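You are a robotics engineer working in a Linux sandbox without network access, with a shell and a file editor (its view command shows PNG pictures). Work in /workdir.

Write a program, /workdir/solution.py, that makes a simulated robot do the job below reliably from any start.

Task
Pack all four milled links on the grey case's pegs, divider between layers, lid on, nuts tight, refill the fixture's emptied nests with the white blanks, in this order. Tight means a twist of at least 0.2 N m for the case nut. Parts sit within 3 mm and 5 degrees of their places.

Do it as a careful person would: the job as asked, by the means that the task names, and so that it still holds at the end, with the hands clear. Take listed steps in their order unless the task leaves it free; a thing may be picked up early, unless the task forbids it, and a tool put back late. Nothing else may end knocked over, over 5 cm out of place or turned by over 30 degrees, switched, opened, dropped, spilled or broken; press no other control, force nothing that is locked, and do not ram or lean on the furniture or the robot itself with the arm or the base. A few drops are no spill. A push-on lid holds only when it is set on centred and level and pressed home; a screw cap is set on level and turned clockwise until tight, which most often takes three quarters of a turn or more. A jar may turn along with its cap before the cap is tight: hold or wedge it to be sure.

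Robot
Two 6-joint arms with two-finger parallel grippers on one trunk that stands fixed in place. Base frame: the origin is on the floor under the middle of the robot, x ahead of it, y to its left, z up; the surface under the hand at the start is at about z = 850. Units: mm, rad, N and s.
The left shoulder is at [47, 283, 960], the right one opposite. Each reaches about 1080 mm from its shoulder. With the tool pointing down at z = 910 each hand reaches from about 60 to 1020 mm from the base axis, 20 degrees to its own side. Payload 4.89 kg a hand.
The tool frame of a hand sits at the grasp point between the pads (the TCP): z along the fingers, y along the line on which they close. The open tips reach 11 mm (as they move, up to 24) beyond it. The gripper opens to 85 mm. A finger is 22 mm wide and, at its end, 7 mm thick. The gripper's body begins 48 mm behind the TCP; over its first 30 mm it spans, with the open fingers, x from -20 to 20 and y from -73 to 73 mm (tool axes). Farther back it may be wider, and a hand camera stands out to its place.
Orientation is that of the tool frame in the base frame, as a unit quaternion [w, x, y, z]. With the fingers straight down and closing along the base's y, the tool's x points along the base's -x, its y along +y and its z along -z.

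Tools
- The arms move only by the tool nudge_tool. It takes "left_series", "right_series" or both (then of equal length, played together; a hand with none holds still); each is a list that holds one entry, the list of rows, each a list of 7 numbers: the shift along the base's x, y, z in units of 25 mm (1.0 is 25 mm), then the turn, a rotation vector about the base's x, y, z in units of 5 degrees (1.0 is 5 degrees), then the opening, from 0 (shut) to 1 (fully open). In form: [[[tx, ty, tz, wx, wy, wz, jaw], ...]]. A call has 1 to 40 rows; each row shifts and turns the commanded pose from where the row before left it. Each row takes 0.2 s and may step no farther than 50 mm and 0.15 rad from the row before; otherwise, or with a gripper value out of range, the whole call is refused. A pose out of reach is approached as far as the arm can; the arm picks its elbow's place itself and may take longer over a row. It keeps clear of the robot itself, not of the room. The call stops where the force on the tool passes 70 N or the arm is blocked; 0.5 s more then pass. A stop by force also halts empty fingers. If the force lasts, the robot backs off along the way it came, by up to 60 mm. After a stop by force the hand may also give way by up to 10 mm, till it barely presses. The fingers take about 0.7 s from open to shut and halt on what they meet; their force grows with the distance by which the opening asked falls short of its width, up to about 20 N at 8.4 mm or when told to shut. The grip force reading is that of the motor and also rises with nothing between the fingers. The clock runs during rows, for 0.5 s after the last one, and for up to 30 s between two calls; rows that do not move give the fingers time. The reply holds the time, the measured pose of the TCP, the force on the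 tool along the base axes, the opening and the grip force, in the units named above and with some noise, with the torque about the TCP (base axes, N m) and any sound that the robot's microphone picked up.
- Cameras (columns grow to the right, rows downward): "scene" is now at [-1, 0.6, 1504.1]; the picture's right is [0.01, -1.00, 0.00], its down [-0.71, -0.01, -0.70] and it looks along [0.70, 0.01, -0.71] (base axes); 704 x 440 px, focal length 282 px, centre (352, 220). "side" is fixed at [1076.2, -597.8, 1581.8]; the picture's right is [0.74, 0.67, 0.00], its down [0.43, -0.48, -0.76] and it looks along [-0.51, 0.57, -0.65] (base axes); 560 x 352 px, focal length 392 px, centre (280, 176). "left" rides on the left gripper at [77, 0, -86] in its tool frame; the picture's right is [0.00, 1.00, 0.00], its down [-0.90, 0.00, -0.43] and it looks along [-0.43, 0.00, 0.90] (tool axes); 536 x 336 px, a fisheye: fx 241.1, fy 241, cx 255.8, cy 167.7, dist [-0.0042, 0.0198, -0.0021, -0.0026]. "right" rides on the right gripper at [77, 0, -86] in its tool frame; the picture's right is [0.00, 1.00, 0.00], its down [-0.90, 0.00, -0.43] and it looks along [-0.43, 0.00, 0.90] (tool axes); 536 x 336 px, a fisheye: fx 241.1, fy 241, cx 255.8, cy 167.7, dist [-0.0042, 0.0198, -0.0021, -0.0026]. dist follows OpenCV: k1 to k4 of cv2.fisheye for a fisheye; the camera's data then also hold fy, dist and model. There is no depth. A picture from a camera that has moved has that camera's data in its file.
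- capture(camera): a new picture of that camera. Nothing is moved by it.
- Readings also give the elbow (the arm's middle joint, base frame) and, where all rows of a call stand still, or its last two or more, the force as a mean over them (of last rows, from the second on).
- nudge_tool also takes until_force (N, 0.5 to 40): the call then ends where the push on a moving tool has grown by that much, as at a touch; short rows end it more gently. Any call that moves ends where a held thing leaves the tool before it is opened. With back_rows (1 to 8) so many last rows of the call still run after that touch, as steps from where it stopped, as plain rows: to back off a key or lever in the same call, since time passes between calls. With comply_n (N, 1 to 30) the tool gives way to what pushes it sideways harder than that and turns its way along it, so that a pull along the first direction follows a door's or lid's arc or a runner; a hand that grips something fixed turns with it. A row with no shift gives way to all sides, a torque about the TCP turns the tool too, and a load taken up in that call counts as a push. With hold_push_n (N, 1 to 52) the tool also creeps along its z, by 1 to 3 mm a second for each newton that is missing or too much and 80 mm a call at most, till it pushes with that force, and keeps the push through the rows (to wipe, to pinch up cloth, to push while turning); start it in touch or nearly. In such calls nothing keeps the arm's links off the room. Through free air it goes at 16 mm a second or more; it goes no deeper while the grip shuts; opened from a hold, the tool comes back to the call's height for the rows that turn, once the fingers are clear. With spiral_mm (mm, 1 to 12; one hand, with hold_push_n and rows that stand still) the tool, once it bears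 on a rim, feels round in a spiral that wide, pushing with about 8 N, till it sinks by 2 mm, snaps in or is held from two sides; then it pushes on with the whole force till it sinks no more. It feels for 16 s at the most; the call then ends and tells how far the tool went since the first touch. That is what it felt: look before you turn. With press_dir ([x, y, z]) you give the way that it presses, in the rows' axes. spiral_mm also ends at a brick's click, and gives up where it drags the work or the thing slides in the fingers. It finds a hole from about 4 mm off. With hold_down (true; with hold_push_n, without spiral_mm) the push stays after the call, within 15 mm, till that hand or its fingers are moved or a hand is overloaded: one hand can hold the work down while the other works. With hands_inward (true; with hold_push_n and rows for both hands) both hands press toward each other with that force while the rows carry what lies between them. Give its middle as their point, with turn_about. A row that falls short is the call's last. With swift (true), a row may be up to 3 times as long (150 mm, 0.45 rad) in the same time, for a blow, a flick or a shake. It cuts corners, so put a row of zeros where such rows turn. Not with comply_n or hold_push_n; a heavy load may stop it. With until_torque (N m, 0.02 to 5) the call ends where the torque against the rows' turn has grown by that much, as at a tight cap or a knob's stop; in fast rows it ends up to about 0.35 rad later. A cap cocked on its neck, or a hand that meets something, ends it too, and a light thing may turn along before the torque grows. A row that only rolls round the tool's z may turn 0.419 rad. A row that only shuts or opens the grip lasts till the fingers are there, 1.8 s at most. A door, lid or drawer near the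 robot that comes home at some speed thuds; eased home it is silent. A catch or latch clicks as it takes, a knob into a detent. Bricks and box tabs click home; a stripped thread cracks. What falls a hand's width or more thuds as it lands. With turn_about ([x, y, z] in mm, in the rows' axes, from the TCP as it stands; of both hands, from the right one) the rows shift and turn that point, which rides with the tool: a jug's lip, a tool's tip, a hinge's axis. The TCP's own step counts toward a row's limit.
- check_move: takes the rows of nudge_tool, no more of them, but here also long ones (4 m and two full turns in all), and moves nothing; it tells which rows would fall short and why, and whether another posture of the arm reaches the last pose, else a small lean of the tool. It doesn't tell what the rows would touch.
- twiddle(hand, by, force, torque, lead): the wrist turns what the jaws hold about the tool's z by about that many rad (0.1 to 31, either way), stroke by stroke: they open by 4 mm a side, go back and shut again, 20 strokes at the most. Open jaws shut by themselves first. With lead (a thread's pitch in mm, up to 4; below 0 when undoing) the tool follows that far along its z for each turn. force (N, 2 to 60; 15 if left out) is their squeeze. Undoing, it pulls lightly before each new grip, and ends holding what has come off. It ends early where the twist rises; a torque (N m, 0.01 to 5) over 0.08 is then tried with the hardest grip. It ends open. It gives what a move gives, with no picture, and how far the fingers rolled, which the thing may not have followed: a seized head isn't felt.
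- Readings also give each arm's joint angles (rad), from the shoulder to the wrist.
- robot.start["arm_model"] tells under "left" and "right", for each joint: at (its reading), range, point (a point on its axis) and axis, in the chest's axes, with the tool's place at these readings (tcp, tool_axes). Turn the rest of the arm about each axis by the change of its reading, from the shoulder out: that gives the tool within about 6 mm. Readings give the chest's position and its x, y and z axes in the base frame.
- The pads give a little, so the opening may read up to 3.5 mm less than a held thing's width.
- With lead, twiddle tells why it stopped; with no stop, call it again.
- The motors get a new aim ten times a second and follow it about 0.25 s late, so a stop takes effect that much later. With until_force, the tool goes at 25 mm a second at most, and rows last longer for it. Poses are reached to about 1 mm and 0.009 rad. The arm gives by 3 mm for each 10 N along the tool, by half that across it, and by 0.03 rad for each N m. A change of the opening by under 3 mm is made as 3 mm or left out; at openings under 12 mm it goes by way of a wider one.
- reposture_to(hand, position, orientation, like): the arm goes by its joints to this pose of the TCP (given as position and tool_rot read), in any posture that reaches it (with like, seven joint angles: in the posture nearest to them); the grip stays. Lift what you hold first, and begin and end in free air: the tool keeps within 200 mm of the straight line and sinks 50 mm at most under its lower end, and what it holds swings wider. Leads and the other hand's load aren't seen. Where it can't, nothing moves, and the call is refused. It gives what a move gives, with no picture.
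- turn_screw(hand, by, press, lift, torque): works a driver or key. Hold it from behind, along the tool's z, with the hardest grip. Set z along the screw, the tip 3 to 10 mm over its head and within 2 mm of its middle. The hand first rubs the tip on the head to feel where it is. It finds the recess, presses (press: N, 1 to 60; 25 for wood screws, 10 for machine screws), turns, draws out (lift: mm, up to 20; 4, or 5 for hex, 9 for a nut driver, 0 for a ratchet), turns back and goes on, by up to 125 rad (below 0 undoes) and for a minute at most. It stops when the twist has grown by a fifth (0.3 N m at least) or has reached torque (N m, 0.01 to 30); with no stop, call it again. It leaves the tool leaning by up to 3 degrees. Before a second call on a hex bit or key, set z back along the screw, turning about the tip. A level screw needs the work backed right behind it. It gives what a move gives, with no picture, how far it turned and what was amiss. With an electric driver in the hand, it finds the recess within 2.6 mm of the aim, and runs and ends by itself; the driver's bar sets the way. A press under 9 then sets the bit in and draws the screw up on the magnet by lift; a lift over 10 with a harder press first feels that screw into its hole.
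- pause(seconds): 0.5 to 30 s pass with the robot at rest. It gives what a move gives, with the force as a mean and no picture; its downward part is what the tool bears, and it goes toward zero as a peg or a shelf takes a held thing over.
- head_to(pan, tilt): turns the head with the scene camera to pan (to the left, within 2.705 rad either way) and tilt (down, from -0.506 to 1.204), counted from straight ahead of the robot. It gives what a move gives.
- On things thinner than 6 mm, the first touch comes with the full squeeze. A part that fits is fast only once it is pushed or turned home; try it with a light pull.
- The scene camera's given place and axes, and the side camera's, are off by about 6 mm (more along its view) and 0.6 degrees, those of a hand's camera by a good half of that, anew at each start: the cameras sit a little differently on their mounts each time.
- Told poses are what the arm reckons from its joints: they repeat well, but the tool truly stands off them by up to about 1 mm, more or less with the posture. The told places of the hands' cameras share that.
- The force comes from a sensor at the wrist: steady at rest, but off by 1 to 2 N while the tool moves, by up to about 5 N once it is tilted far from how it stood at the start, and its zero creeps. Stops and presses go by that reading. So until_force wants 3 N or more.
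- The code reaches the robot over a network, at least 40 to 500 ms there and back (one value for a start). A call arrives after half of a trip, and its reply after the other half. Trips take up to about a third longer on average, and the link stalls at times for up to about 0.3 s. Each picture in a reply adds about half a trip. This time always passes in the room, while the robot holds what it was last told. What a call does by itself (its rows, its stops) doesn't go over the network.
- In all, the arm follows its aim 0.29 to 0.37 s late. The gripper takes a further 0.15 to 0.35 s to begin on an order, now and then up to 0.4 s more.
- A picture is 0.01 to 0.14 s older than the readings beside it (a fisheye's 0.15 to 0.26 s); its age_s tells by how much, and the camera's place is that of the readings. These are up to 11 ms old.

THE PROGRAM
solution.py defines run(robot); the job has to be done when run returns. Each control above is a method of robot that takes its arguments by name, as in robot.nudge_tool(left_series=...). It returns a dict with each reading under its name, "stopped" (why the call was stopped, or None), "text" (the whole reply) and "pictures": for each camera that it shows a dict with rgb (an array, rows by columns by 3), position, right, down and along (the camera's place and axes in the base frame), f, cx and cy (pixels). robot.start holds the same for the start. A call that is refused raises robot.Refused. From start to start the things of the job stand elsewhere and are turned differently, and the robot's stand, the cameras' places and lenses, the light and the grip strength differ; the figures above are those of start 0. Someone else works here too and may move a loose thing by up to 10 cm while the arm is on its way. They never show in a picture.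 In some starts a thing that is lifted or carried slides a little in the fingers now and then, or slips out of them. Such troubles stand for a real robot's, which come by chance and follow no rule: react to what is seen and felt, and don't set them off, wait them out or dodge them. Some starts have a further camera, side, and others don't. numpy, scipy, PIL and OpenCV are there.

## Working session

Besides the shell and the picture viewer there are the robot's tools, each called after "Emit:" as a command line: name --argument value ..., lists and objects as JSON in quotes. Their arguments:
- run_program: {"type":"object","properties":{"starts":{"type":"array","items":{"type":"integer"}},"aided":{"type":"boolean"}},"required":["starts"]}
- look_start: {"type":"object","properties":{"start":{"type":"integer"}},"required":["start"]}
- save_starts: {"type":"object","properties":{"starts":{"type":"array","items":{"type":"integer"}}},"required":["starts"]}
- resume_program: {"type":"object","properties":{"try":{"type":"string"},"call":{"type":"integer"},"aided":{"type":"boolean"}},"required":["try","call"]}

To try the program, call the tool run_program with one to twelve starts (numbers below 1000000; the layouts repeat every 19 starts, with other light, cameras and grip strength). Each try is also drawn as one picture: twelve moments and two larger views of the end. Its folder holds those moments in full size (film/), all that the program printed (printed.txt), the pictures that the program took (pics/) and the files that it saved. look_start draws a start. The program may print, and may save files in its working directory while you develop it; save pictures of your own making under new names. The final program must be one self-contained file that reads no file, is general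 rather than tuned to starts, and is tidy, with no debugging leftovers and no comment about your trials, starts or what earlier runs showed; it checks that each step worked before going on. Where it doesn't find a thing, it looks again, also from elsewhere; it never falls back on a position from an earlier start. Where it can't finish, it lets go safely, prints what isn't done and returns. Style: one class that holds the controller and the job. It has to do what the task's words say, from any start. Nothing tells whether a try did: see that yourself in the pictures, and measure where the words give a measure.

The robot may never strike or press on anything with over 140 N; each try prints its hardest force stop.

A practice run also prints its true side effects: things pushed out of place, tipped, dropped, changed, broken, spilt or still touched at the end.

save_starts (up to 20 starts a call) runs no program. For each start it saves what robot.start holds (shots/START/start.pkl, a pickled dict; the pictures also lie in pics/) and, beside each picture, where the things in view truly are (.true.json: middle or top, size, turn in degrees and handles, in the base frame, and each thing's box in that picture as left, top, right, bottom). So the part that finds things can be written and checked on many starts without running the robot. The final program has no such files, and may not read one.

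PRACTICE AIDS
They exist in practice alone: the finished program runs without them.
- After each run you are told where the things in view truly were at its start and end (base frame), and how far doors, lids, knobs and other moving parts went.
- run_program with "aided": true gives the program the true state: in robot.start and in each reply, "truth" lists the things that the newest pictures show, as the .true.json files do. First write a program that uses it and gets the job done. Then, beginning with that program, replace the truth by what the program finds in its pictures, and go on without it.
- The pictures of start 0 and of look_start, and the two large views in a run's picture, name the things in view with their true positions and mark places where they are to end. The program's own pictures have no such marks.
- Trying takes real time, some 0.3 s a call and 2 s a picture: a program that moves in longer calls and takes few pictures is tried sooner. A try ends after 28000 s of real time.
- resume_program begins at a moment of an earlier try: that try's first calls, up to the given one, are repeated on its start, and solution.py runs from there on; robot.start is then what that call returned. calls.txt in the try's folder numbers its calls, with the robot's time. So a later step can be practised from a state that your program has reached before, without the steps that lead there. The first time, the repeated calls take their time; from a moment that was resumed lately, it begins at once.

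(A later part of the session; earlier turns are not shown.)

```bash
cd /workdir && cat build.sh && wc -l src/*.py && cat src/1_head.py src/2_arms.py
```

```text
#!/bin/bash
# build.sh [final]
cd /workdir
if [ "$1" = final ]; then cat src/[0-9]_*.py | grep -v '#DBG$' > solution.py; else cat src/[0-9]_*.py > solution.py; fi
python3 -m py_compile solution.py && wc -l solution.py
  217 src/1_head.py
  103 src/2_arms.py
  234 src/3_vision.py
  129 src/4_find.py
  193 src/5_handle.py
   73 src/6_nuts.py
  170 src/7_job.py
 1119 total
"""Packs the four milled links into their case, closes it and refills the fixture.

Every part is found by matching a model of its edges to the hand cameras' pictures. Before a part
is set down, it and its place are measured in one and the same picture, so that the errors of arm
and camera cancel; the last millimetre is found by feel. Lengths are in mm and angles in degrees
unless a name says otherwise; poses are 4 x 4 matrices in the base frame. A part's own frame has
its origin in the middle of its underside and x along its length.
"""
import itertools
from types import SimpleNamespace

import cv2
import numpy as np
from scipy import fft, ndimage, optimize
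from scipy.spatial.transform import Rotation

HANDS = ("left", "right")
SIDE = {"left": 1, "right": -1}
BENCH_Z = 850.0
FULL_OPENING = 85.3
UP = (0.0, 0.0, 1.0)
LEAN = 25.5  # of the tool, so that its camera looks straight down

# Points of the bench to look at, in this order, until a thing is found.
LOOKOUTS = ((520, -200), (520, 200), (720, -380), (760, 0), (520, 0), (830, -80), (830, 140), (700, -180),
            (450, -450), (450, 420), (330, -150), (330, 150))

# Length, width and height of the parts.
SIZE = {
    "link": (100, 32, 16), "blank": (100, 32, 16), "divider": (134, 104, 3),
    "lid": (142, 112, 4), "nut": (26, 26, 16), "case": (142, 112, 43),
}
GRIP_WIDTH = {"link": 32, "blank": 32, "divider": 14, "lid": 60, "nut": 26}
CASE_FLOOR, CASE_RIM, STUD_TOP, STUD_X = 4.0, 43.0, 59.0, 82.0
PEG_X, PEG_Y, PEG_HEIGHT, KNOB_Y = 29.0, 34.0, 7.0, 36.0
TRAY_FLOOR = 4.0
NUT_DROP = 6.5  # how far a nut slides down its stud before the thread takes
TIGHT = 0.2  # N m
NEST_FLOOR, NEST_WALL, NEST_PITCH, FIXTURE_TOP = 77.0, 20.0, 356.0, 101.0
NESTS = ("right nest", "left nest")
NEST_GRIP = {"right nest": (90, 6.5), "left nest": (-90, -11.5)}  # the tool's heading; where the fingers fit in
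STANDS_AT = {"link": TRAY_FLOOR, "right nest": NEST_FLOOR, "left nest": NEST_FLOOR}

# Offsets to try where a part does not go in, in units of its play.
PROBES = [(0, 0), (0, 0), (1, 0), (-1, 0), (0.5, 0.9), (-0.5, -0.9), (-0.5, 0.9), (0.5, -0.9)]

# How far a pose may stray from its first guess: shifts in mm, turns in degrees.
RESTING = (20, 20, 1.0, 0.1, 0.1, 10)
ON_UNKNOWN_LEVEL = (20, 20, 3.0, 0.1, 0.1, 10)
IN_HAND = (5, 5, 3.0, 1.5, 1.5, 5)
NOT_TIPPED = (5, 5, 0.3, 0.15, 0.15, 5)
FALLEN = (20, 20, 10.0, 8.0, 8.0, 10)

# Columns of an edge model, and the roles of its points.
POINT, TANGENT, FACING, BRIGHTER, ROLE = slice(0, 3), slice(3, 6), slice(6, 9), 9, 10
OUTLINE, HOLE, DETAIL = 0, 1, 2


def frame(x=0.0, y=0.0, z=0.0, yaw=0.0):
    pose = turn((0, 0, yaw))
    pose[:3, 3] = x, y, z
    return pose


def turn(degrees):
    pose = np.eye(4)
    pose[:3, :3] = cv2.Rodrigues(np.radians(np.asarray(degrees, float)))[0]
    return pose


def small_move(six):
    pose = turn(six[3:])
    pose[:3, 3] = six[:3]
    return pose


def six_of(pose):
    return np.r_[pose[:3, 3], Rotation.from_matrix(pose[:3, :3]).as_rotvec(degrees=True)]


def shifted(pose, x=0.0, y=0.0, z=0.0):
    return frame(x, y, z) @ pose


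def carried(pose, points):
    return np.asarray(points, float) @ pose[:3, :3].T + pose[:3, 3]


def yaw_of(pose):
    return float(np.degrees(np.arctan2(-pose[0, 1], pose[1, 1])))


def tilt_of(pose):
    return float(np.degrees(np.arccos(min(1.0, abs(pose[2, 2])))))


def levelled(pose):
    return frame(*pose[:3, 3], yaw_of(pose))


def apart(a, b):
    return float(np.linalg.norm(a[:2, 3] - b[:2, 3]))


def twist_between(a, b):
    """The turn about the vertical between two poses of a part whose ends are alike."""
    return (yaw_of(a) - yaw_of(b) + 90) % 180 - 90


def tool_pose(x, y, z, yaw=0.0, lean=0.0):
    """The fingers point down; a lean brings the camera over them and the wrist the other way."""
    return frame(x, y, z, yaw) @ turn((0, 180 + lean, 0))


def tip_reach(width):
    """How far the fingertips reach beyond the TCP at this opening."""
    return float(np.interp(width, (13, 25, 32, 38, 51, 65, 85), (25, 24.6, 24, 23.4, 21.3, 18.3, 11.5)))


def box_corners(xs, ys, zs):
    return np.array(list(itertools.product(xs, ys, zs)), float)


def edge(a, b, z, brighter=1, role=OUTLINE, facing=UP, margin=0.0, step=4.0):
    """Points on a level edge; brighter tells whether its left side tends to be the brighter one."""
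    a, b = np.array([*a, z], float), np.array([*b, z], float)
    length = np.linalg.norm(b - a)
    tangent = (b - a) / length
    count = max(2, round((length - 2 * margin) / step))
    along = margin + (np.arange(count) + 0.5) * (length - 2 * margin) / count
    return np.c_[a + along[:, None] * tangent, np.tile([*tangent, *facing, brighter, role], (count, 1))]


def rectangle(xs, ys, z, brighter=1, role=OUTLINE, margin=1.5, step=4.0, foot=False):
    """The edges of a top face, or those at the foot of a block, which show from their own side."""
    (x0, x1), (y0, y1) = sorted(xs), sorted(ys)
    corners = [(x0, y0), (x1, y0), (x1, y1), (x0, y1), (x0, y0)]
    outward = [(0, -1, 0), (1, 0, 0), (0, 1, 0), (-1, 0, 0)]
    return np.vstack([edge(corners[i], corners[i + 1], z, brighter, role, outward[i] if foot else UP, margin, step)
                      for i in range(4)])


def circle(x, y, z, radius, brighter=1, role=OUTLINE, count=16, foot=False):
    angle = np.linspace(0, 2 * np.pi, count, endpoint=False)
    cos, sin, one = np.cos(angle), np.sin(angle), np.ones(count)
    facing = np.c_[cos, sin, 0 * one] if foot else np.tile(UP, (count, 1))
    return np.c_[x + radius * cos, y + radius * sin, z * one, -sin, cos, 0 * one, facing, brighter * one, role * one]


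def eared_outline(z, ear_end):
    """The outline that case and lid share: a plate with an ear at each end."""
    plate = rectangle((-71, 71), (-56, 56), z, margin=7)
    ears = [rectangle((s * 66, s * ear_end), (-11, 11), z, margin=5, step=2.0) for s in (1, -1)]
    return np.vstack([plate[np.abs(plate[:, 1]) > 13]] + [e[np.abs(e[:, 0]) > 73] for e in ears])


def nest_model(out, plate_hole, blocks):
    """One end of the fixture, seen from the floor of its near nest; out is the way to that end."""
    plate_end = out * (plate_hole + 25)
    parts = [circle(x, out * plate_hole, 0.4, 4.5, -1, HOLE) for x in (-0.7, 65.5)]
    parts += [circle(x, out * 59.05, 19.5, 5.9, -1, HOLE) for x in (-7.7, 66.7)]
    parts += [edge((x, out * 78), (x, plate_end), 0.4, 0, margin=3) for x in (-24.4, 90.5)]
    parts += [edge((-24.4, plate_end), (90.5, plate_end), 0.4, 0, margin=3),
              edge((-25.6, out * 67.9), (86, out * 67.9), 19.5, 0, margin=3),
              rectangle((-51.8, -39), (-43.6, 53.1), 15.7),
              rectangle((43, 75), (-50, 50), 16, 0)]
    parts += [circle(29.5, y, 14.2, 6.5, 0) for y in blocks]
    return np.vstack(parts)


def build_models():
    bar = [rectangle((-50, 50), (-16, 16), 16, step=3.0),
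           rectangle((-50, 50), (-16, 16), 0, 0, DETAIL, step=6.0, foot=True)]
    pegs = list(itertools.product((PEG_X, -PEG_X), (PEG_Y, -PEG_Y)))
    return {
        "blank": np.vstack(bar),
        "link": np.vstack(bar[:1] + [circle(s * PEG_Y, 0, 16, 3.85, -1, HOLE, 20) for s in (1, -1)]),
        "divider": np.vstack([rectangle((-67, 67), (-52, 52), 3, margin=5)]
                             + [circle(0, s * KNOB_Y, 20, 6.9, 0, DETAIL, 20) for s in (1, -1)]
                             + [circle(x, y, 10, 2.5, 0, DETAIL, 8) for x, y in pegs]),
        "lid": np.vstack([eared_outline(4, 94), rectangle((-30, 30), (-7, 7), 21, -1, DETAIL, 3, 6.0)]
                         + [circle(s * STUD_X, 0, 4, 3.4, -1, HOLE) for s in (1, -1)]),
        "case": np.vstack([eared_outline(CASE_RIM, 93), rectangle((-68, 68), (-53, 53), CASE_RIM, -1, margin=5)]),
        "closed case": np.vstack([eared_outline(CASE_RIM + 4, 94),
                                  rectangle((-30, 30), (-7, 7), CASE_RIM + 21, -1, OUTLINE, 3, 6.0)]),
        "nut": np.vstack([circle(0, 0, 16, 12.9, 1, OUTLINE, 36), circle(0, 0, 16, 2.9, -1, HOLE),
                          circle(0, 0, 0, 12.9, 1, DETAIL, 24, foot=True)]),
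        "right nest": nest_model(-1, 96.6, (23.5, -36.5)),
        "left nest": nest_model(1, 107.5, (20, -42)),
    }


def trace(*a): print(*a, flush=True)  #DBG
def show(f): return (f"<{f.kind} {show(f.pose)} sup {f.support:.2f} hol {f.holes:.2f} seen {f.seen:.2f} dbt {f.doubt:.2f}>" if hasattr(f, "kind") else "None" if f is None else "(%.1f %.1f %.1f y%.2f t%.2f)" % (*f[:3, 3], yaw_of(f), tilt_of(f)))  #DBG
MODELS = build_models()
CAMERA_MOUNT = frame(77, 0, -86) @ turn((0, -25.5, 0)) @ turn((0, 0, 90))


class LinkPacker:
    """The controller and the job. A step that cannot go on raises RuntimeError."""

    def __init__(self, robot):
        self.robot = robot
        self.readings = dict(robot.start)
        self.aim = {hand: self.pose(hand) for hand in HANDS}
        self.jaw = {hand: 1.0 for hand in HANDS}
        self.parked = set()
        self.mount_error = {hand: np.eye(4) for hand in HANDS}
        self.bench = {hand: BENCH_Z for hand in HANDS}
        self.held = {hand: None for hand in HANDS}
        self.overviews = []
        self.case = None
        self.divider_in_case = frame(z=CASE_FLOOR + 16)
        self.nests = {}
        self.placed = []
        self.lost_at = None
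        self.free_spot = None

    # ------------------------------------------------------------------ arms

    def pose(self, hand):
        pose = frame(*self.readings[hand + "_position"])
        pose[:3, :3] = Rotation.from_quat(np.roll(self.readings[hand + "_tool_rot"], -1)).as_matrix()
        return pose

    def width(self, hand):
        return self.readings[hand + "_gripper_width"]

    @staticmethod
    def spare_reach(hand, tool):
        """How much farther the arm could stretch with its tool at this pose."""
        wrist = tool[:3, 3] - 242.0 * tool[:3, 2] - (60.0, 420.0 * SIDE[hand], 960.0)
        offset = 133.3 * SIDE[hand]
        heading = np.arctan2(wrist[1], wrist[0]) + np.arcsin(offset / max(np.hypot(*wrist[:2]), 134.0))
        across = np.array([-np.sin(heading), np.cos(heading), 0.0])
        axis = np.cross(tool[:3, 2], across)
        return 817.2 - float(np.linalg.norm(wrist + offset * across - 99.7 * axis / np.linalg.norm(axis)))

    @staticmethod
    def steps_between(start, goal, step):
        """Even steps in the units of a row; the turn about the vertical never goes round the back."""
        shift, swing = goal[:3, 3] - start[:3, 3], yaw_of(goal) - yaw_of(start)
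        rest = six_of(frame(yaw=-swing) @ goal @ np.linalg.inv(start))[3:]
        count = int(max(1, np.ceil(np.linalg.norm(shift) / step), np.ceil(np.hypot(swing, np.linalg.norm(rest)) / 8)))
        turns = [frame(yaw=swing * share) @ turn(rest * share) for share in np.linspace(0, 1, count + 1)]
        return [np.r_[shift / count / 25, six_of(b @ a.T)[3:] / 5] for a, b in zip(turns, turns[1:])]

    def move(self, hand, *goals, opening=None, step=45.0, still=0, **options):
        """Moves the tool through these poses and tells why it was stopped, or None."""
        if opening is not None:
            self.jaw[hand] = min(1.0, opening / FULL_OPENING)
        path = [self.aim[hand], *goals]
        steps = [row for a, b in zip(path, path[1:]) for row in self.steps_between(a, b, step)] + [np.zeros(6)] * still
        rows = [[*map(float, row), self.jaw[hand]] for row in steps]
        for first in range(0, len(rows), 40):
            self.readings.update(self.robot.nudge_tool(**{hand + "_series": [rows[first:first + 40]]}, **options))
            if self.readings["stopped"]:
                break
        stopped = self.readings["stopped"]
        drift = six_of(np.linalg.inv(path[-1]) @ self.pose(hand))
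        lost_track = stopped or "hold_push_n" in options or np.abs(drift).max() > 3
        self.aim[hand] = self.pose(hand) if lost_track else path[-1] @ small_move(0.25 * drift)
        if stopped or np.abs(drift).max() > 3: trace("   move", hand, show(path[-1]), "->", show(self.pose(hand)), self.readings[hand + "_wrist_force"], self.width(hand), (stopped or "")[:150])  #DBG
        if self.held[hand]:
            self.check_hold(hand)
        return stopped

    def set_opening(self, hand, opening):
        self.move(hand, opening=opening, still=1)

    def settle(self, hand, goal, tolerance):
        """The joints stop a little off their aim, differently each time: comes back until they are close."""
        for attempt in range(6):
            self.move(hand, shifted(goal, z=5) @ frame(1.5, 1.5, 0, 1.5), goal)
            miss = np.hypot(apart(self.pose(hand), goal), twist_between(self.pose(hand), goal))
            if miss < tolerance + 0.04 * attempt:
                break
        trace("   settle", attempt, round(miss, 2))  #DBG

    def carry_height(self, hand, start, goal):
        """The lowest height of the TCP at which fingers and load clear all that lies on the way."""
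        near_fixture = True
        if "right nest" in self.nests:
            way = np.linspace(start[:3, 3], goal[:3, 3], 20) - self.nests["right nest"][:3, 3]
            near_fixture = np.any((way[:, 0] > -135) & (way[:, 1] > -200) | (way[:, 0] > -240) & (way[:, 1] > 20))
        return self.bench[hand] + 44 + (FIXTURE_TOP if near_fixture else STUD_TOP)

    def travel(self, hand, goal, opening=None):
        """Goes up, across and down to the goal, with the other arm out of the way."""
        self.park(HANDS[hand == "left"])
        self.parked.discard(hand)
        self.fly(hand, goal, opening)

    def fly(self, hand, goal, opening=None):
        start = self.aim[hand]
        height = self.carry_height(hand, start, goal)
        path = [shifted(pose, z=height - pose[2, 3]) for pose in (start, goal) if pose[2, 3] < height - 1] + [goal]
        if opening is not None and start[2, 3] < height - 1:
            self.move(hand, path.pop(0))
        stopped = self.move(hand, *path, opening=opening, still=2)
        if stopped:
            self.move(hand, shifted(self.pose(hand), -15, 0, 15))
            raise RuntimeError(f"the {hand} arm was stopped on its way")
        if np.linalg.norm(self.pose(hand)[:3, 3] - goal[:3, 3]) > 15:
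            raise RuntimeError(f"the {hand} arm did not reach its goal")

    def park(self, hand):
        if hand not in self.parked:
            self.fly(hand, tool_pose(330, 430 * SIDE[hand], 1080), None if self.held[hand] else FULL_OPENING)
            self.parked.add(hand)

    def lower(self, hand, depth, force=4.0, step=4.0):
        """Lowers the tool by this much or until it touches, and tells whether it touched."""
        return bool(self.move(hand, shifted(self.aim[hand], z=-depth), step=step, until_force=force))

    def check_hold(self, hand):
        held = self.held[hand]
        if self.width(hand) < GRIP_WIDTH[held.kind] - 5 or "left the" in (self.readings["stopped"] or ""):
            self.held[hand], self.lost_at = None, self.pose(hand) @ held.grip
            raise RuntimeError(f"the {held.kind} slipped out of the fingers")
```

```bash
cd /workdir && cat src/3_vision.py src/4_find.py
```

```text
    # ------------------------------------------------------------------ pictures

    def look(self, hand):
        self.shots = getattr(self, "shots", 0) + 1; trace("   picture", self.shots, hand, show(self.pose(hand)), self.width(hand), "t", self.readings["t"])  #DBG
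        return self.view_of(hand, self.robot.capture(camera=hand)["pictures"][hand], self.width(hand))

    def view_of(self, hand, picture, width):
        """A picture with its camera's corrected pose and a map of the pixels that show the room."""
        told = np.eye(4)
        u, _, vt = np.linalg.svd(np.array([picture["right"], picture["down"], picture["along"]], float).T)
        told[:3, :3], told[:3, 3] = u @ vt, picture["position"]
        image = cv2.GaussianBlur(picture["rgb"].astype(np.float32), (0, 0), 0.7)
        view = SimpleNamespace(hand=hand, lens=picture, image=image, told=told,
                               camera=told @ self.mount_error[hand], tool=told @ np.linalg.inv(CAMERA_MOUNT))
        rows, columns = np.indices(image.shape[:2])
        view.clear = np.hypot(columns - picture["cx"], rows - picture["cy"]) < 1.1 * picture["f"]
        view.clear[:3] = view.clear[-3:] = view.clear[:, :3] = view.clear[:, -3:] = False
        view = self.without(view, [carried(view.tool, solid) for solid in self.gripper_solids(width)])
        slope = np.linalg.norm(image[:, 2:] - image[:, :-2], axis=2)[view.clear[:, 1:-1]] / 2
        view.faint = float(np.clip(3.0 * np.percentile(slope, 30), 1.5, 5.0))
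        return view

    @staticmethod
    def gripper_solids(width):
        """Convex pieces that cover the gripper, in the tool frame."""
        half, tip = width / 2, tip_reach(width)
        elbow_y, elbow_z = np.interp(width, (0, 85), (54, 64)), np.interp(width, (0, 85), (-58, -84))
        slices = [
            ((11.5, half, half + 7.5, tip), (11.5, half, half + 14, tip - 38)),
            ((13, half, half + 15, tip - 38), (13, half + 1, half + 32, tip - 48), (13, half + 1, half + 32, tip - 57)),
            ((20, half + 1, half + 14, tip - 42), (20, 5, 21, -77)),
            ((14, half + 18, half + 32, tip - 51), (14, elbow_y - 12, elbow_y + 9, elbow_z)),
            ((22, 0, 42, -52), (38, 0, 42, -80)),
        ]
        return [np.vstack([box_corners((-x, 0, x), (side * y0, side * y1), (z,)) for x, y0, y1, z in piece])
                for piece in slices for side in (1, -1)]

    @staticmethod
    def part_solids(kind, pose):
        length, width, height = SIZE[kind]
        boxes = [(length, width, height)] + ([(188, 22, 4), (60, 14, 22)] if kind == "lid" else [])
        spread = np.linspace(-0.5, 0.5, 5)
        return [carried(pose, box_corners(x * spread, y * spread, (0, z))) for x, y, z in boxes]

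    def without(self, view, solids):
        """The view with all that these convex solids hide left out."""
        hidden = np.zeros(view.clear.shape, np.uint8)
        for solid in solids:
            cv2.fillConvexPoly(hidden, cv2.convexHull(np.round(self.project(view, solid)).astype(np.int32)), 1)
        clear = view.clear & (cv2.dilate(hidden, np.ones((5, 5), np.uint8)) == 0)
        return SimpleNamespace(**{**vars(view), "clear": clear})

    @staticmethod
    def project(view, points):
        local = (points - view.camera[:3, 3]) @ view.camera[:3, :3]
        lens = view.lens
        radius = np.hypot(local[..., 0], local[..., 1]) + 1e-9
        angle = np.minimum(np.arctan2(radius, local[..., 2]), 1.45)
        scale = angle * np.polyval([*lens["dist"][::-1], 1.0], angle ** 2) / radius
        return local[..., :2] * scale[..., None] * (lens["f"], lens["fy"]) + (lens["cx"], lens["cy"])

    @staticmethod
    def shows(view, pixels):
        height, width = view.clear.shape
        columns, rows = np.moveaxis(np.round(pixels).astype(int), -1, 0)
        return view.clear[np.clip(rows, 0, height - 1), np.clip(columns, 0, width - 1)]

    def colours(self, view, pose, points):
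        """The colours at those of a part's points that show."""
        pixels = self.project(view, carried(pose, points))
        columns, rows = np.round(pixels[self.shows(view, pixels)]).astype(int).T
        return view.image[rows, columns] + 1.0

    def colour(self, view, pose, points):
        colours = self.colours(view, pose, points)
        return np.median(colours, axis=0) if len(colours) >= 3 else None

    # ------------------------------------------------------------------ edge models

    def visible_edges(self, view, model, pose, inside=None):
        """The model's points that the camera can see; inside is the case that the part lies in."""
        points = carried(pose, model[:, POINT])
        sight = view.camera[:3, 3] - points
        facing = np.sum(sight * (model[:, FACING] @ pose[:3, :3].T), axis=1) / np.linalg.norm(sight, axis=1)
        seen = (facing > 0.15) & self.shows(view, self.project(view, points))
        if inside is not None:
            rise = (inside[2, 3] + CASE_RIM - points[:, 2:]) / sight[:, 2:]
            at_rim = carried(np.linalg.inv(inside), points + sight * rise)
            seen &= (np.abs(at_rim[:, 0]) < 66.5) & (np.abs(at_rim[:, 1]) < 51.5)
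        return model[seen]

    def measure_edges(self, view, model, pose, radius):
        """For each model point: the nearest fitting edge across it, its normal and a weight."""
        points = carried(pose, model[:, POINT])
        pixels = self.project(view, points)
        along = self.project(view, points + 0.1 * model[:, TANGENT] @ pose[:3, :3].T) - pixels
        along /= np.linalg.norm(along, axis=1, keepdims=True)
        normal = np.c_[along[:, 1], -along[:, 0]]
        steps = np.arange(-radius - 0.75, radius + 0.8, 0.25)
        profiles = []
        for aside in (-0.8, 0.0, 0.8):
            at = (pixels + aside * along)[:, None] + normal[:, None] * steps[:, None]
            profiles.append(cv2.remap(view.image, at.astype(np.float32), None, cv2.INTER_CUBIC))
        profile = sum(profiles) / 3
        slope, steps = profile[:, 4:] - profile[:, :-4], steps[2:-2]
        strength = np.linalg.norm(slope, axis=2)
        crosswise = np.linalg.norm(profiles[2] - profiles[0], axis=2)[:, 2:-2] / 1.6
        merit = np.sqrt(strength) * np.exp(-0.5 * (steps / (0.6 * radius)) ** 2)
        merit *= np.where(slope.sum(axis=2) * model[:, BRIGHTER, None] < 0, 0.5, 1.0)
        merit *= (strength > view.faint) & (crosswise < 0.6 * strength)
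        merit = merit[:, 1:-1] * ((strength[:, 1:-1] >= strength[:, :-2]) & (strength[:, 1:-1] > strength[:, 2:]))
        index, best = np.arange(len(points)), merit.argmax(axis=1) + 1
        before, peak, after = (strength[index, best + k] for k in (-1, 0, 1))
        offset = steps[best] + 0.125 * np.clip((before - after) / np.minimum(before - 2 * peak + after, -1e-6), -1, 1)
        weight = (merit.max(axis=1) > 0) * np.minimum(1.0, peak / (4 * view.faint))
        return pixels + normal * offset[:, None], normal, weight

    def fit(self, view, kind, guess, freedom=RESTING, inside=None, radii=(5, 3.5, 2.5, 1.5, 1.5)):
        """Refines a part's pose on the picture's edges and tells how well the result is borne out."""
        pose, whole = guess, MODELS[kind]
        stiffness = np.diag(1.0 / np.square(freedom))
        if kind == "nut":
            stiffness[5, 5] = 100.0
        for radius in radii:
            model = self.visible_edges(view, whole, pose, inside)
            if len(model) < 12:
                return SimpleNamespace(kind=kind, pose=guess, support=0.0, holes=0.0, seen=0.0, doubt=np.inf)
            found, normal, weight = self.measure_edges(view, model, pose, radius)

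            def misses(trial):
                return np.sum((self.project(view, carried(trial, model[:, POINT])) - found) * normal, axis=1)

            miss = misses(pose)
            jacobian = np.stack([(misses(pose @ small_move(0.01 * unit)) - miss) / 0.01 for unit in np.eye(6)], axis=1)
            for _ in range(4):
                trust = weight / (1 + (4 * miss / radius) ** 2) / 0.5 ** 2
                information = jacobian.T @ (jacobian * trust[:, None]) + stiffness
                pull = jacobian.T @ (trust * miss) + stiffness @ six_of(np.linalg.inv(guess) @ pose)
                pose = pose @ small_move(-np.linalg.solve(information, pull))
                miss = misses(pose)
        matched = (weight > 0) & (np.abs(miss) < 0.9)
        main, holes = model[:, ROLE] != DETAIL, model[:, ROLE] == HOLE
        spread = np.sqrt(np.diag(np.linalg.inv(information)))
        return SimpleNamespace(
            kind=kind, pose=pose,
            support=matched[main].sum() / max(main.sum(), 1),
            holes=matched[holes].sum() / max(holes.sum(), 1),
            seen=main.sum() / np.sum(whole[:, ROLE] != DETAIL),
            doubt=float(max(spread[0], spread[1], spread[5] * (kind != "nut"))))

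    def edge_directions(self, view, xs, ys, z):
        """Edge directions on a level plane, as complex numbers of twice their angle."""
        points = np.stack(np.broadcast_arrays(xs[:, None], ys[None, :], z), axis=-1)
        pixels = self.project(view, points)
        pixels_per_cell = (xs[1] - xs[0]) * view.lens["f"] / np.linalg.norm(points - view.camera[:3, 3], axis=-1)
        plan = cv2.remap(view.image, pixels.astype(np.float32), None, cv2.INTER_LINEAR)
        slope = cv2.Sobel(plan, cv2.CV_32F, 0, 1, scale=1 / 8) + 1j * cv2.Sobel(plan, cv2.CV_32F, 1, 0, scale=1 / 8)
        energy = np.sum(np.abs(slope) ** 2, axis=2) + (1.5 * view.faint * pixels_per_cell) ** 2
        return (np.sum(slope ** 2, axis=2) / energy * self.shows(view, pixels)).astype(np.complex64)

    def candidates(self, view, kind, centre, reach, swing, cell, count):
        """The level poses around centre at which the part's outline matches the picture best."""
        model = MODELS[kind][MODELS[kind][:, ROLE] != DETAIL]
        radius = np.hypot(model[:, 0], model[:, 1]).max()
        size = fft.next_fast_len(int(2 * (reach + radius) / cell) + 4)
        offsets = (np.arange(size) - size // 2) * cell
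        xs, ys = centre[0, 3] + offsets, centre[1, 3] + offsets
        levels = np.round(model[:, 2] / 8)
        layers = [(model[levels == level], fft.fft2(self.edge_directions(
            view, xs, ys, centre[2, 3] + model[levels == level, 2].mean()))) for level in np.unique(levels)]
        steps = 0 if kind == "nut" else int(np.ceil(swing / np.degrees(1.8 * cell / radius)))
        best, best_yaw = np.full((size, size), -1.0), np.zeros((size, size))
        for yaw in yaw_of(centre) + np.linspace(-swing, swing, 2 * steps + 1) * (steps > 0):
            spin, product = np.exp(1j * np.radians(yaw)), 0
            for points, spectrum in layers:
                at = (points[:, 0] + 1j * points[:, 1]) * spin / cell
                template = np.zeros((size, size), np.complex64)
                np.add.at(template, (np.round(at.real).astype(int), np.round(at.imag).astype(int)),
                          -((points[:, 3] + 1j * points[:, 4]) * spin) ** 2)
                product = product + spectrum * np.conj(fft.fft2(template))
            score = fft.ifft2(product).real / len(model)
            best_yaw[score > best] = yaw
            best = np.maximum(best, score)
        best[np.maximum.outer(np.abs(offsets), np.abs(offsets)) > reach] = -1
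        rows, columns = np.nonzero((best == ndimage.maximum_filter(best, int(8 / cell) | 1)) & (best > 0.08))
        order = np.argsort(-best[rows, columns])[:count]
        return [frame(xs[i], ys[j], centre[2, 3], best_yaw[i, j]) for i, j in zip(rows[order], columns[order])]

    def looks_right(self, view, found):
        """Whether colours and holes agree with the kind of part that was matched."""
        kind, pose = found.kind, found.pose
        if kind not in SIZE or kind == "case":
            return True
        if kind == "link":
            return found.holes > 0.45
        length, width, height = SIZE[kind]
        spread = np.array((-0.35, -0.2, 0.2, 0.35))
        top = self.colour(view, pose, box_corners(length * spread * (0.9 if kind == "nut" else 1), width * spread, (height,)))
        if top is None:
            return False
        red, green, blue = top
        if kind == "divider":
            return red > 1.4 * green and red > 2.0 * blue
        if kind == "nut":
            return found.holes > 0.3 and 0.95 * green < red < 1.8 * green and green > 1.5 * blue
        if kind == "lid":
            handle = self.colour(view, pose, box_corners((-20, -10, 0, 10, 20), (-2, 2), (20,)))
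            return red < 1.5 * green and (handle is None or handle.sum() < 0.8 * top.sum())
        around = self.colours(view, pose, rectangle((-60, 60), (-32, 32), 0)[:, POINT])
        if len(around) < 10 or np.mean(around[:, 2] / around[:, 0] > 1.35 * blue / red) > 0.6:
            return False  # the blanks in the blue tray are of aluminium
        holes = self.fit(view, "link", pose, (0.05,) * 6, radii=(1.5,)).holes
        return holes < 0.45 and red < 1.5 * blue and top.sum() > 1.15 * np.percentile(around.sum(axis=1), 40)

    def search(self, view, kind, centre, reach, swing=90.0, freedom=RESTING, inside=None, count=8):
        """All parts of this kind within reach of centre, the best matched first."""
        distance = np.linalg.norm(view.camera[:3, 3] - centre[:3, 3])
        cell = float(np.clip(max(distance / 170, reach / 200), 1.0, 2.2))
        results = []
        for guess in self.candidates(view, kind, centre, reach, swing, cell, count):
            found = self.fit(view, kind, guess, freedom, inside)
            if found.support < 0.55 or found.seen < 0.3 or found.doubt > 1.5:
                continue
            if self.looks_right(view, found):
                results.append(found)
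        return self.ranked(results)

    @staticmethod
    def ranked(results):
        """The matches from the best down, each thing only once."""
        results = sorted(results, key=lambda found: -(found.support - 0.3) * np.sqrt(found.seen))
        return [a for i, a in enumerate(results)
                if all(apart(a.pose, b.pose) > (20 if a.kind in ("nut", "link", "blank") else 80) for b in results[:i])]

    # ------------------------------------------------------------------ finding things

    @staticmethod
    def viewpoint(place, distance, yaw=0.0, lean=LEAN):
        """The tool pose from which the camera looks at the place from this far away."""
        tool = tool_pose(0, 0, 0, yaw, lean)
        return shifted(tool, *place[:3, 3] - carried(tool @ CAMERA_MOUNT, (0, 0, distance)))

    def look_over(self, place, distance, hand=None):
        """Looks down at a place, with the first of a few headings at which the arm reaches well."""
        hand = hand or HANDS[int(place[1, 3] < -50 - 0.4 * max(0, place[0, 3] - 750))]
        poses = [self.viewpoint(place, distance, yaw * SIDE[hand], lean)
                 for yaw, lean in ((0, 10), (90, LEAN), (90, 35), (0, -10), (0, -25))]
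        self.travel(hand, next((pose for pose in poses if self.spare_reach(hand, pose) > 15), poses[-1]), FULL_OPENING)
        return self.look(hand)

    def survey(self, x, y):
        view = self.look_over(frame(x, y, BENCH_Z), 340)
        view.centre, view.emptied = (x, y), []
        self.overviews.append(view)
        return view

    def sightings(self, kind, views):
        """What these overviews show of one kind of thing, the best matched first."""
        results = []
        for view in views:
            view.camera = view.told @ self.mount_error[view.hand]
            centre = frame(*view.centre, self.bench[view.hand] + STANDS_AT.get(kind, 0))
            swing = 8 if kind in NESTS else 90
            for found in self.search(view, kind, centre, 280, swing, ON_UNKNOWN_LEVEL, count=20 if kind == "nut" else 10):
                if self.is_loose(found) and all(apart(found.pose, pose) > 20 for pose in view.emptied):
                    results.append(found)
        trace("  sightings", *map(show, self.ranked(results)))  #DBG
        return self.ranked(results)

    def hints(self, kind):
        """Yields where a thing seems to be: first from the pictures at hand, then from new ones."""
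        tried = []
        for lookout in (None, *LOOKOUTS):
            for found in self.sightings(kind, [self.survey(*lookout)] if lookout else self.overviews)[:3]:
                if sum(apart(found.pose, pose) < 15 for pose in tried) < 2:
                    tried.append(found.pose)
                    yield found.pose

    def is_loose(self, found):
        """Whether this is neither a part already in its place nor an aluminium blank in a tray or a rear nest."""
        if found.kind == "blank":
            x, y, _ = found.pose[:3, 3] - self.nests["right nest"][:3, 3]
            if x > -215 and y < -200 or any(apart(found.pose, nest @ frame(x=59)) < 15 for nest in self.nests.values()):
                return False
        return all(kind != found.kind or np.linalg.norm(found.pose[:3, 3] - pose[:3, 3]) > 11 for kind, pose in self.placed)

    def calibrate(self, hand):
        """Finds how the hand's camera sits on its mount, and the bench's height, from views of a plate."""
        for kind in ("lid", "divider")[::-SIDE[hand]]:
            for hint in self.hints(kind):
                views = self.views_around(hand, kind, hint)
                if views and self.adjust_mount(hand, kind, views):
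                    return
        raise RuntimeError(f"no plate was found to check the {hand} camera on")

    def views_around(self, hand, kind, pose):
        """Pictures of a part from several sides, each with the part's pose in it; begins anew if that moves."""
        stances = ((0, 0, 235, 0), (0, 25, 215, 120), (0, 25, 215, -120), (-80, 28, 205, 0), (0, 25, 320, 0), (80, 28, 205, 0))
        views = []
        for _ in range(14):
            yaw, lean, distance, aside = stances[len(views)]
            self.travel(hand, self.viewpoint(pose, distance, yaw * SIDE[hand], lean) @ frame(y=aside), FULL_OPENING)
            view = self.look(hand)
            results = [found for found in self.search(view, kind, pose, 130, freedom=(20, 20, 5, 1, 1, 10)) if found.support > 0.75]
            trace("  calibration view", *map(show, results))  #DBG
            if not results:
                return None
            turned = results[0].pose @ frame(yaw=180 * (abs(six_of(np.linalg.inv(pose) @ results[0].pose)[5]) > 90))
            if apart(turned, pose) > (10 if views else 40):
                views = []
            else:
                views.append((view, turned))
            pose = levelled(turned)
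            if len(views) == len(stances):
                return views
        return None

    def adjust_mount(self, hand, kind, views):
        first = levelled(views[0][1])

        def unpack(values):
            return small_move(values[:6]), shifted(first, *values[6:9]) @ frame(yaw=values[9])

        def misses(values):
            mount_error, part = unpack(values)
            terms = [values[:6] / (3, 3, 3, 0.4, 0.4, 0.4)]
            for view, model, (found, normal, weight) in measurements:
                view.camera = view.told @ mount_error
                pixels = self.project(view, carried(part, model[:, POINT]))
                terms.append(np.sum((pixels - found) * normal, axis=1) * np.sqrt(weight) / 0.4)
            return np.concatenate(terms)

        measurements = []
        for view, pose in views:
            model = self.visible_edges(view, MODELS[kind][MODELS[kind][:, ROLE] != DETAIL], pose)
            measurements.append((view, model, self.measure_edges(view, model, pose, 1.5)))
        result = optimize.least_squares(misses, np.zeros(10), loss="soft_l1")
        trace("calibrate", hand, kind, result.x.round(2), show(unpack(result.x)[1]), "miss80", round(np.percentile(np.abs(result.fun), 80), 3))  #DBG
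        if np.percentile(np.abs(result.fun), 80) > 1.5:
            return False
        self.mount_error[hand], part = unpack(result.x)
        self.bench[hand] = part[2, 3]
        return True

    def find_fixed(self, kind):
        """Finds the case or a nest and makes sure of it from close by."""
        for hint in self.hints(kind):
            view = self.look_over(hint, 260 if kind == "case" else 200, "left" if kind in NESTS else None)
            found = self.find_near(view, kind, hint)
            if found and found.support > 0.75 and found.seen > 0.6:
                return found.pose
        raise RuntimeError(f"the {kind} was not found")

    def find_near(self, view, kind, last, least=0.65):
        """The case or a nest in this view, at or around the pose where it was last seen."""
        guess = frame(*last[:2, 3], self.bench[view.hand] + STANDS_AT.get(kind, 0), yaw_of(last))
        for reach, swing in ((8, 3), (130, 8 if kind in NESTS else 45)):
            results = self.search(view, kind, guess, reach, swing, count=4)
            trace("  near", *map(show, results))  #DBG
            if results and results[0].support > least:
                return results[0]
        return None
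```

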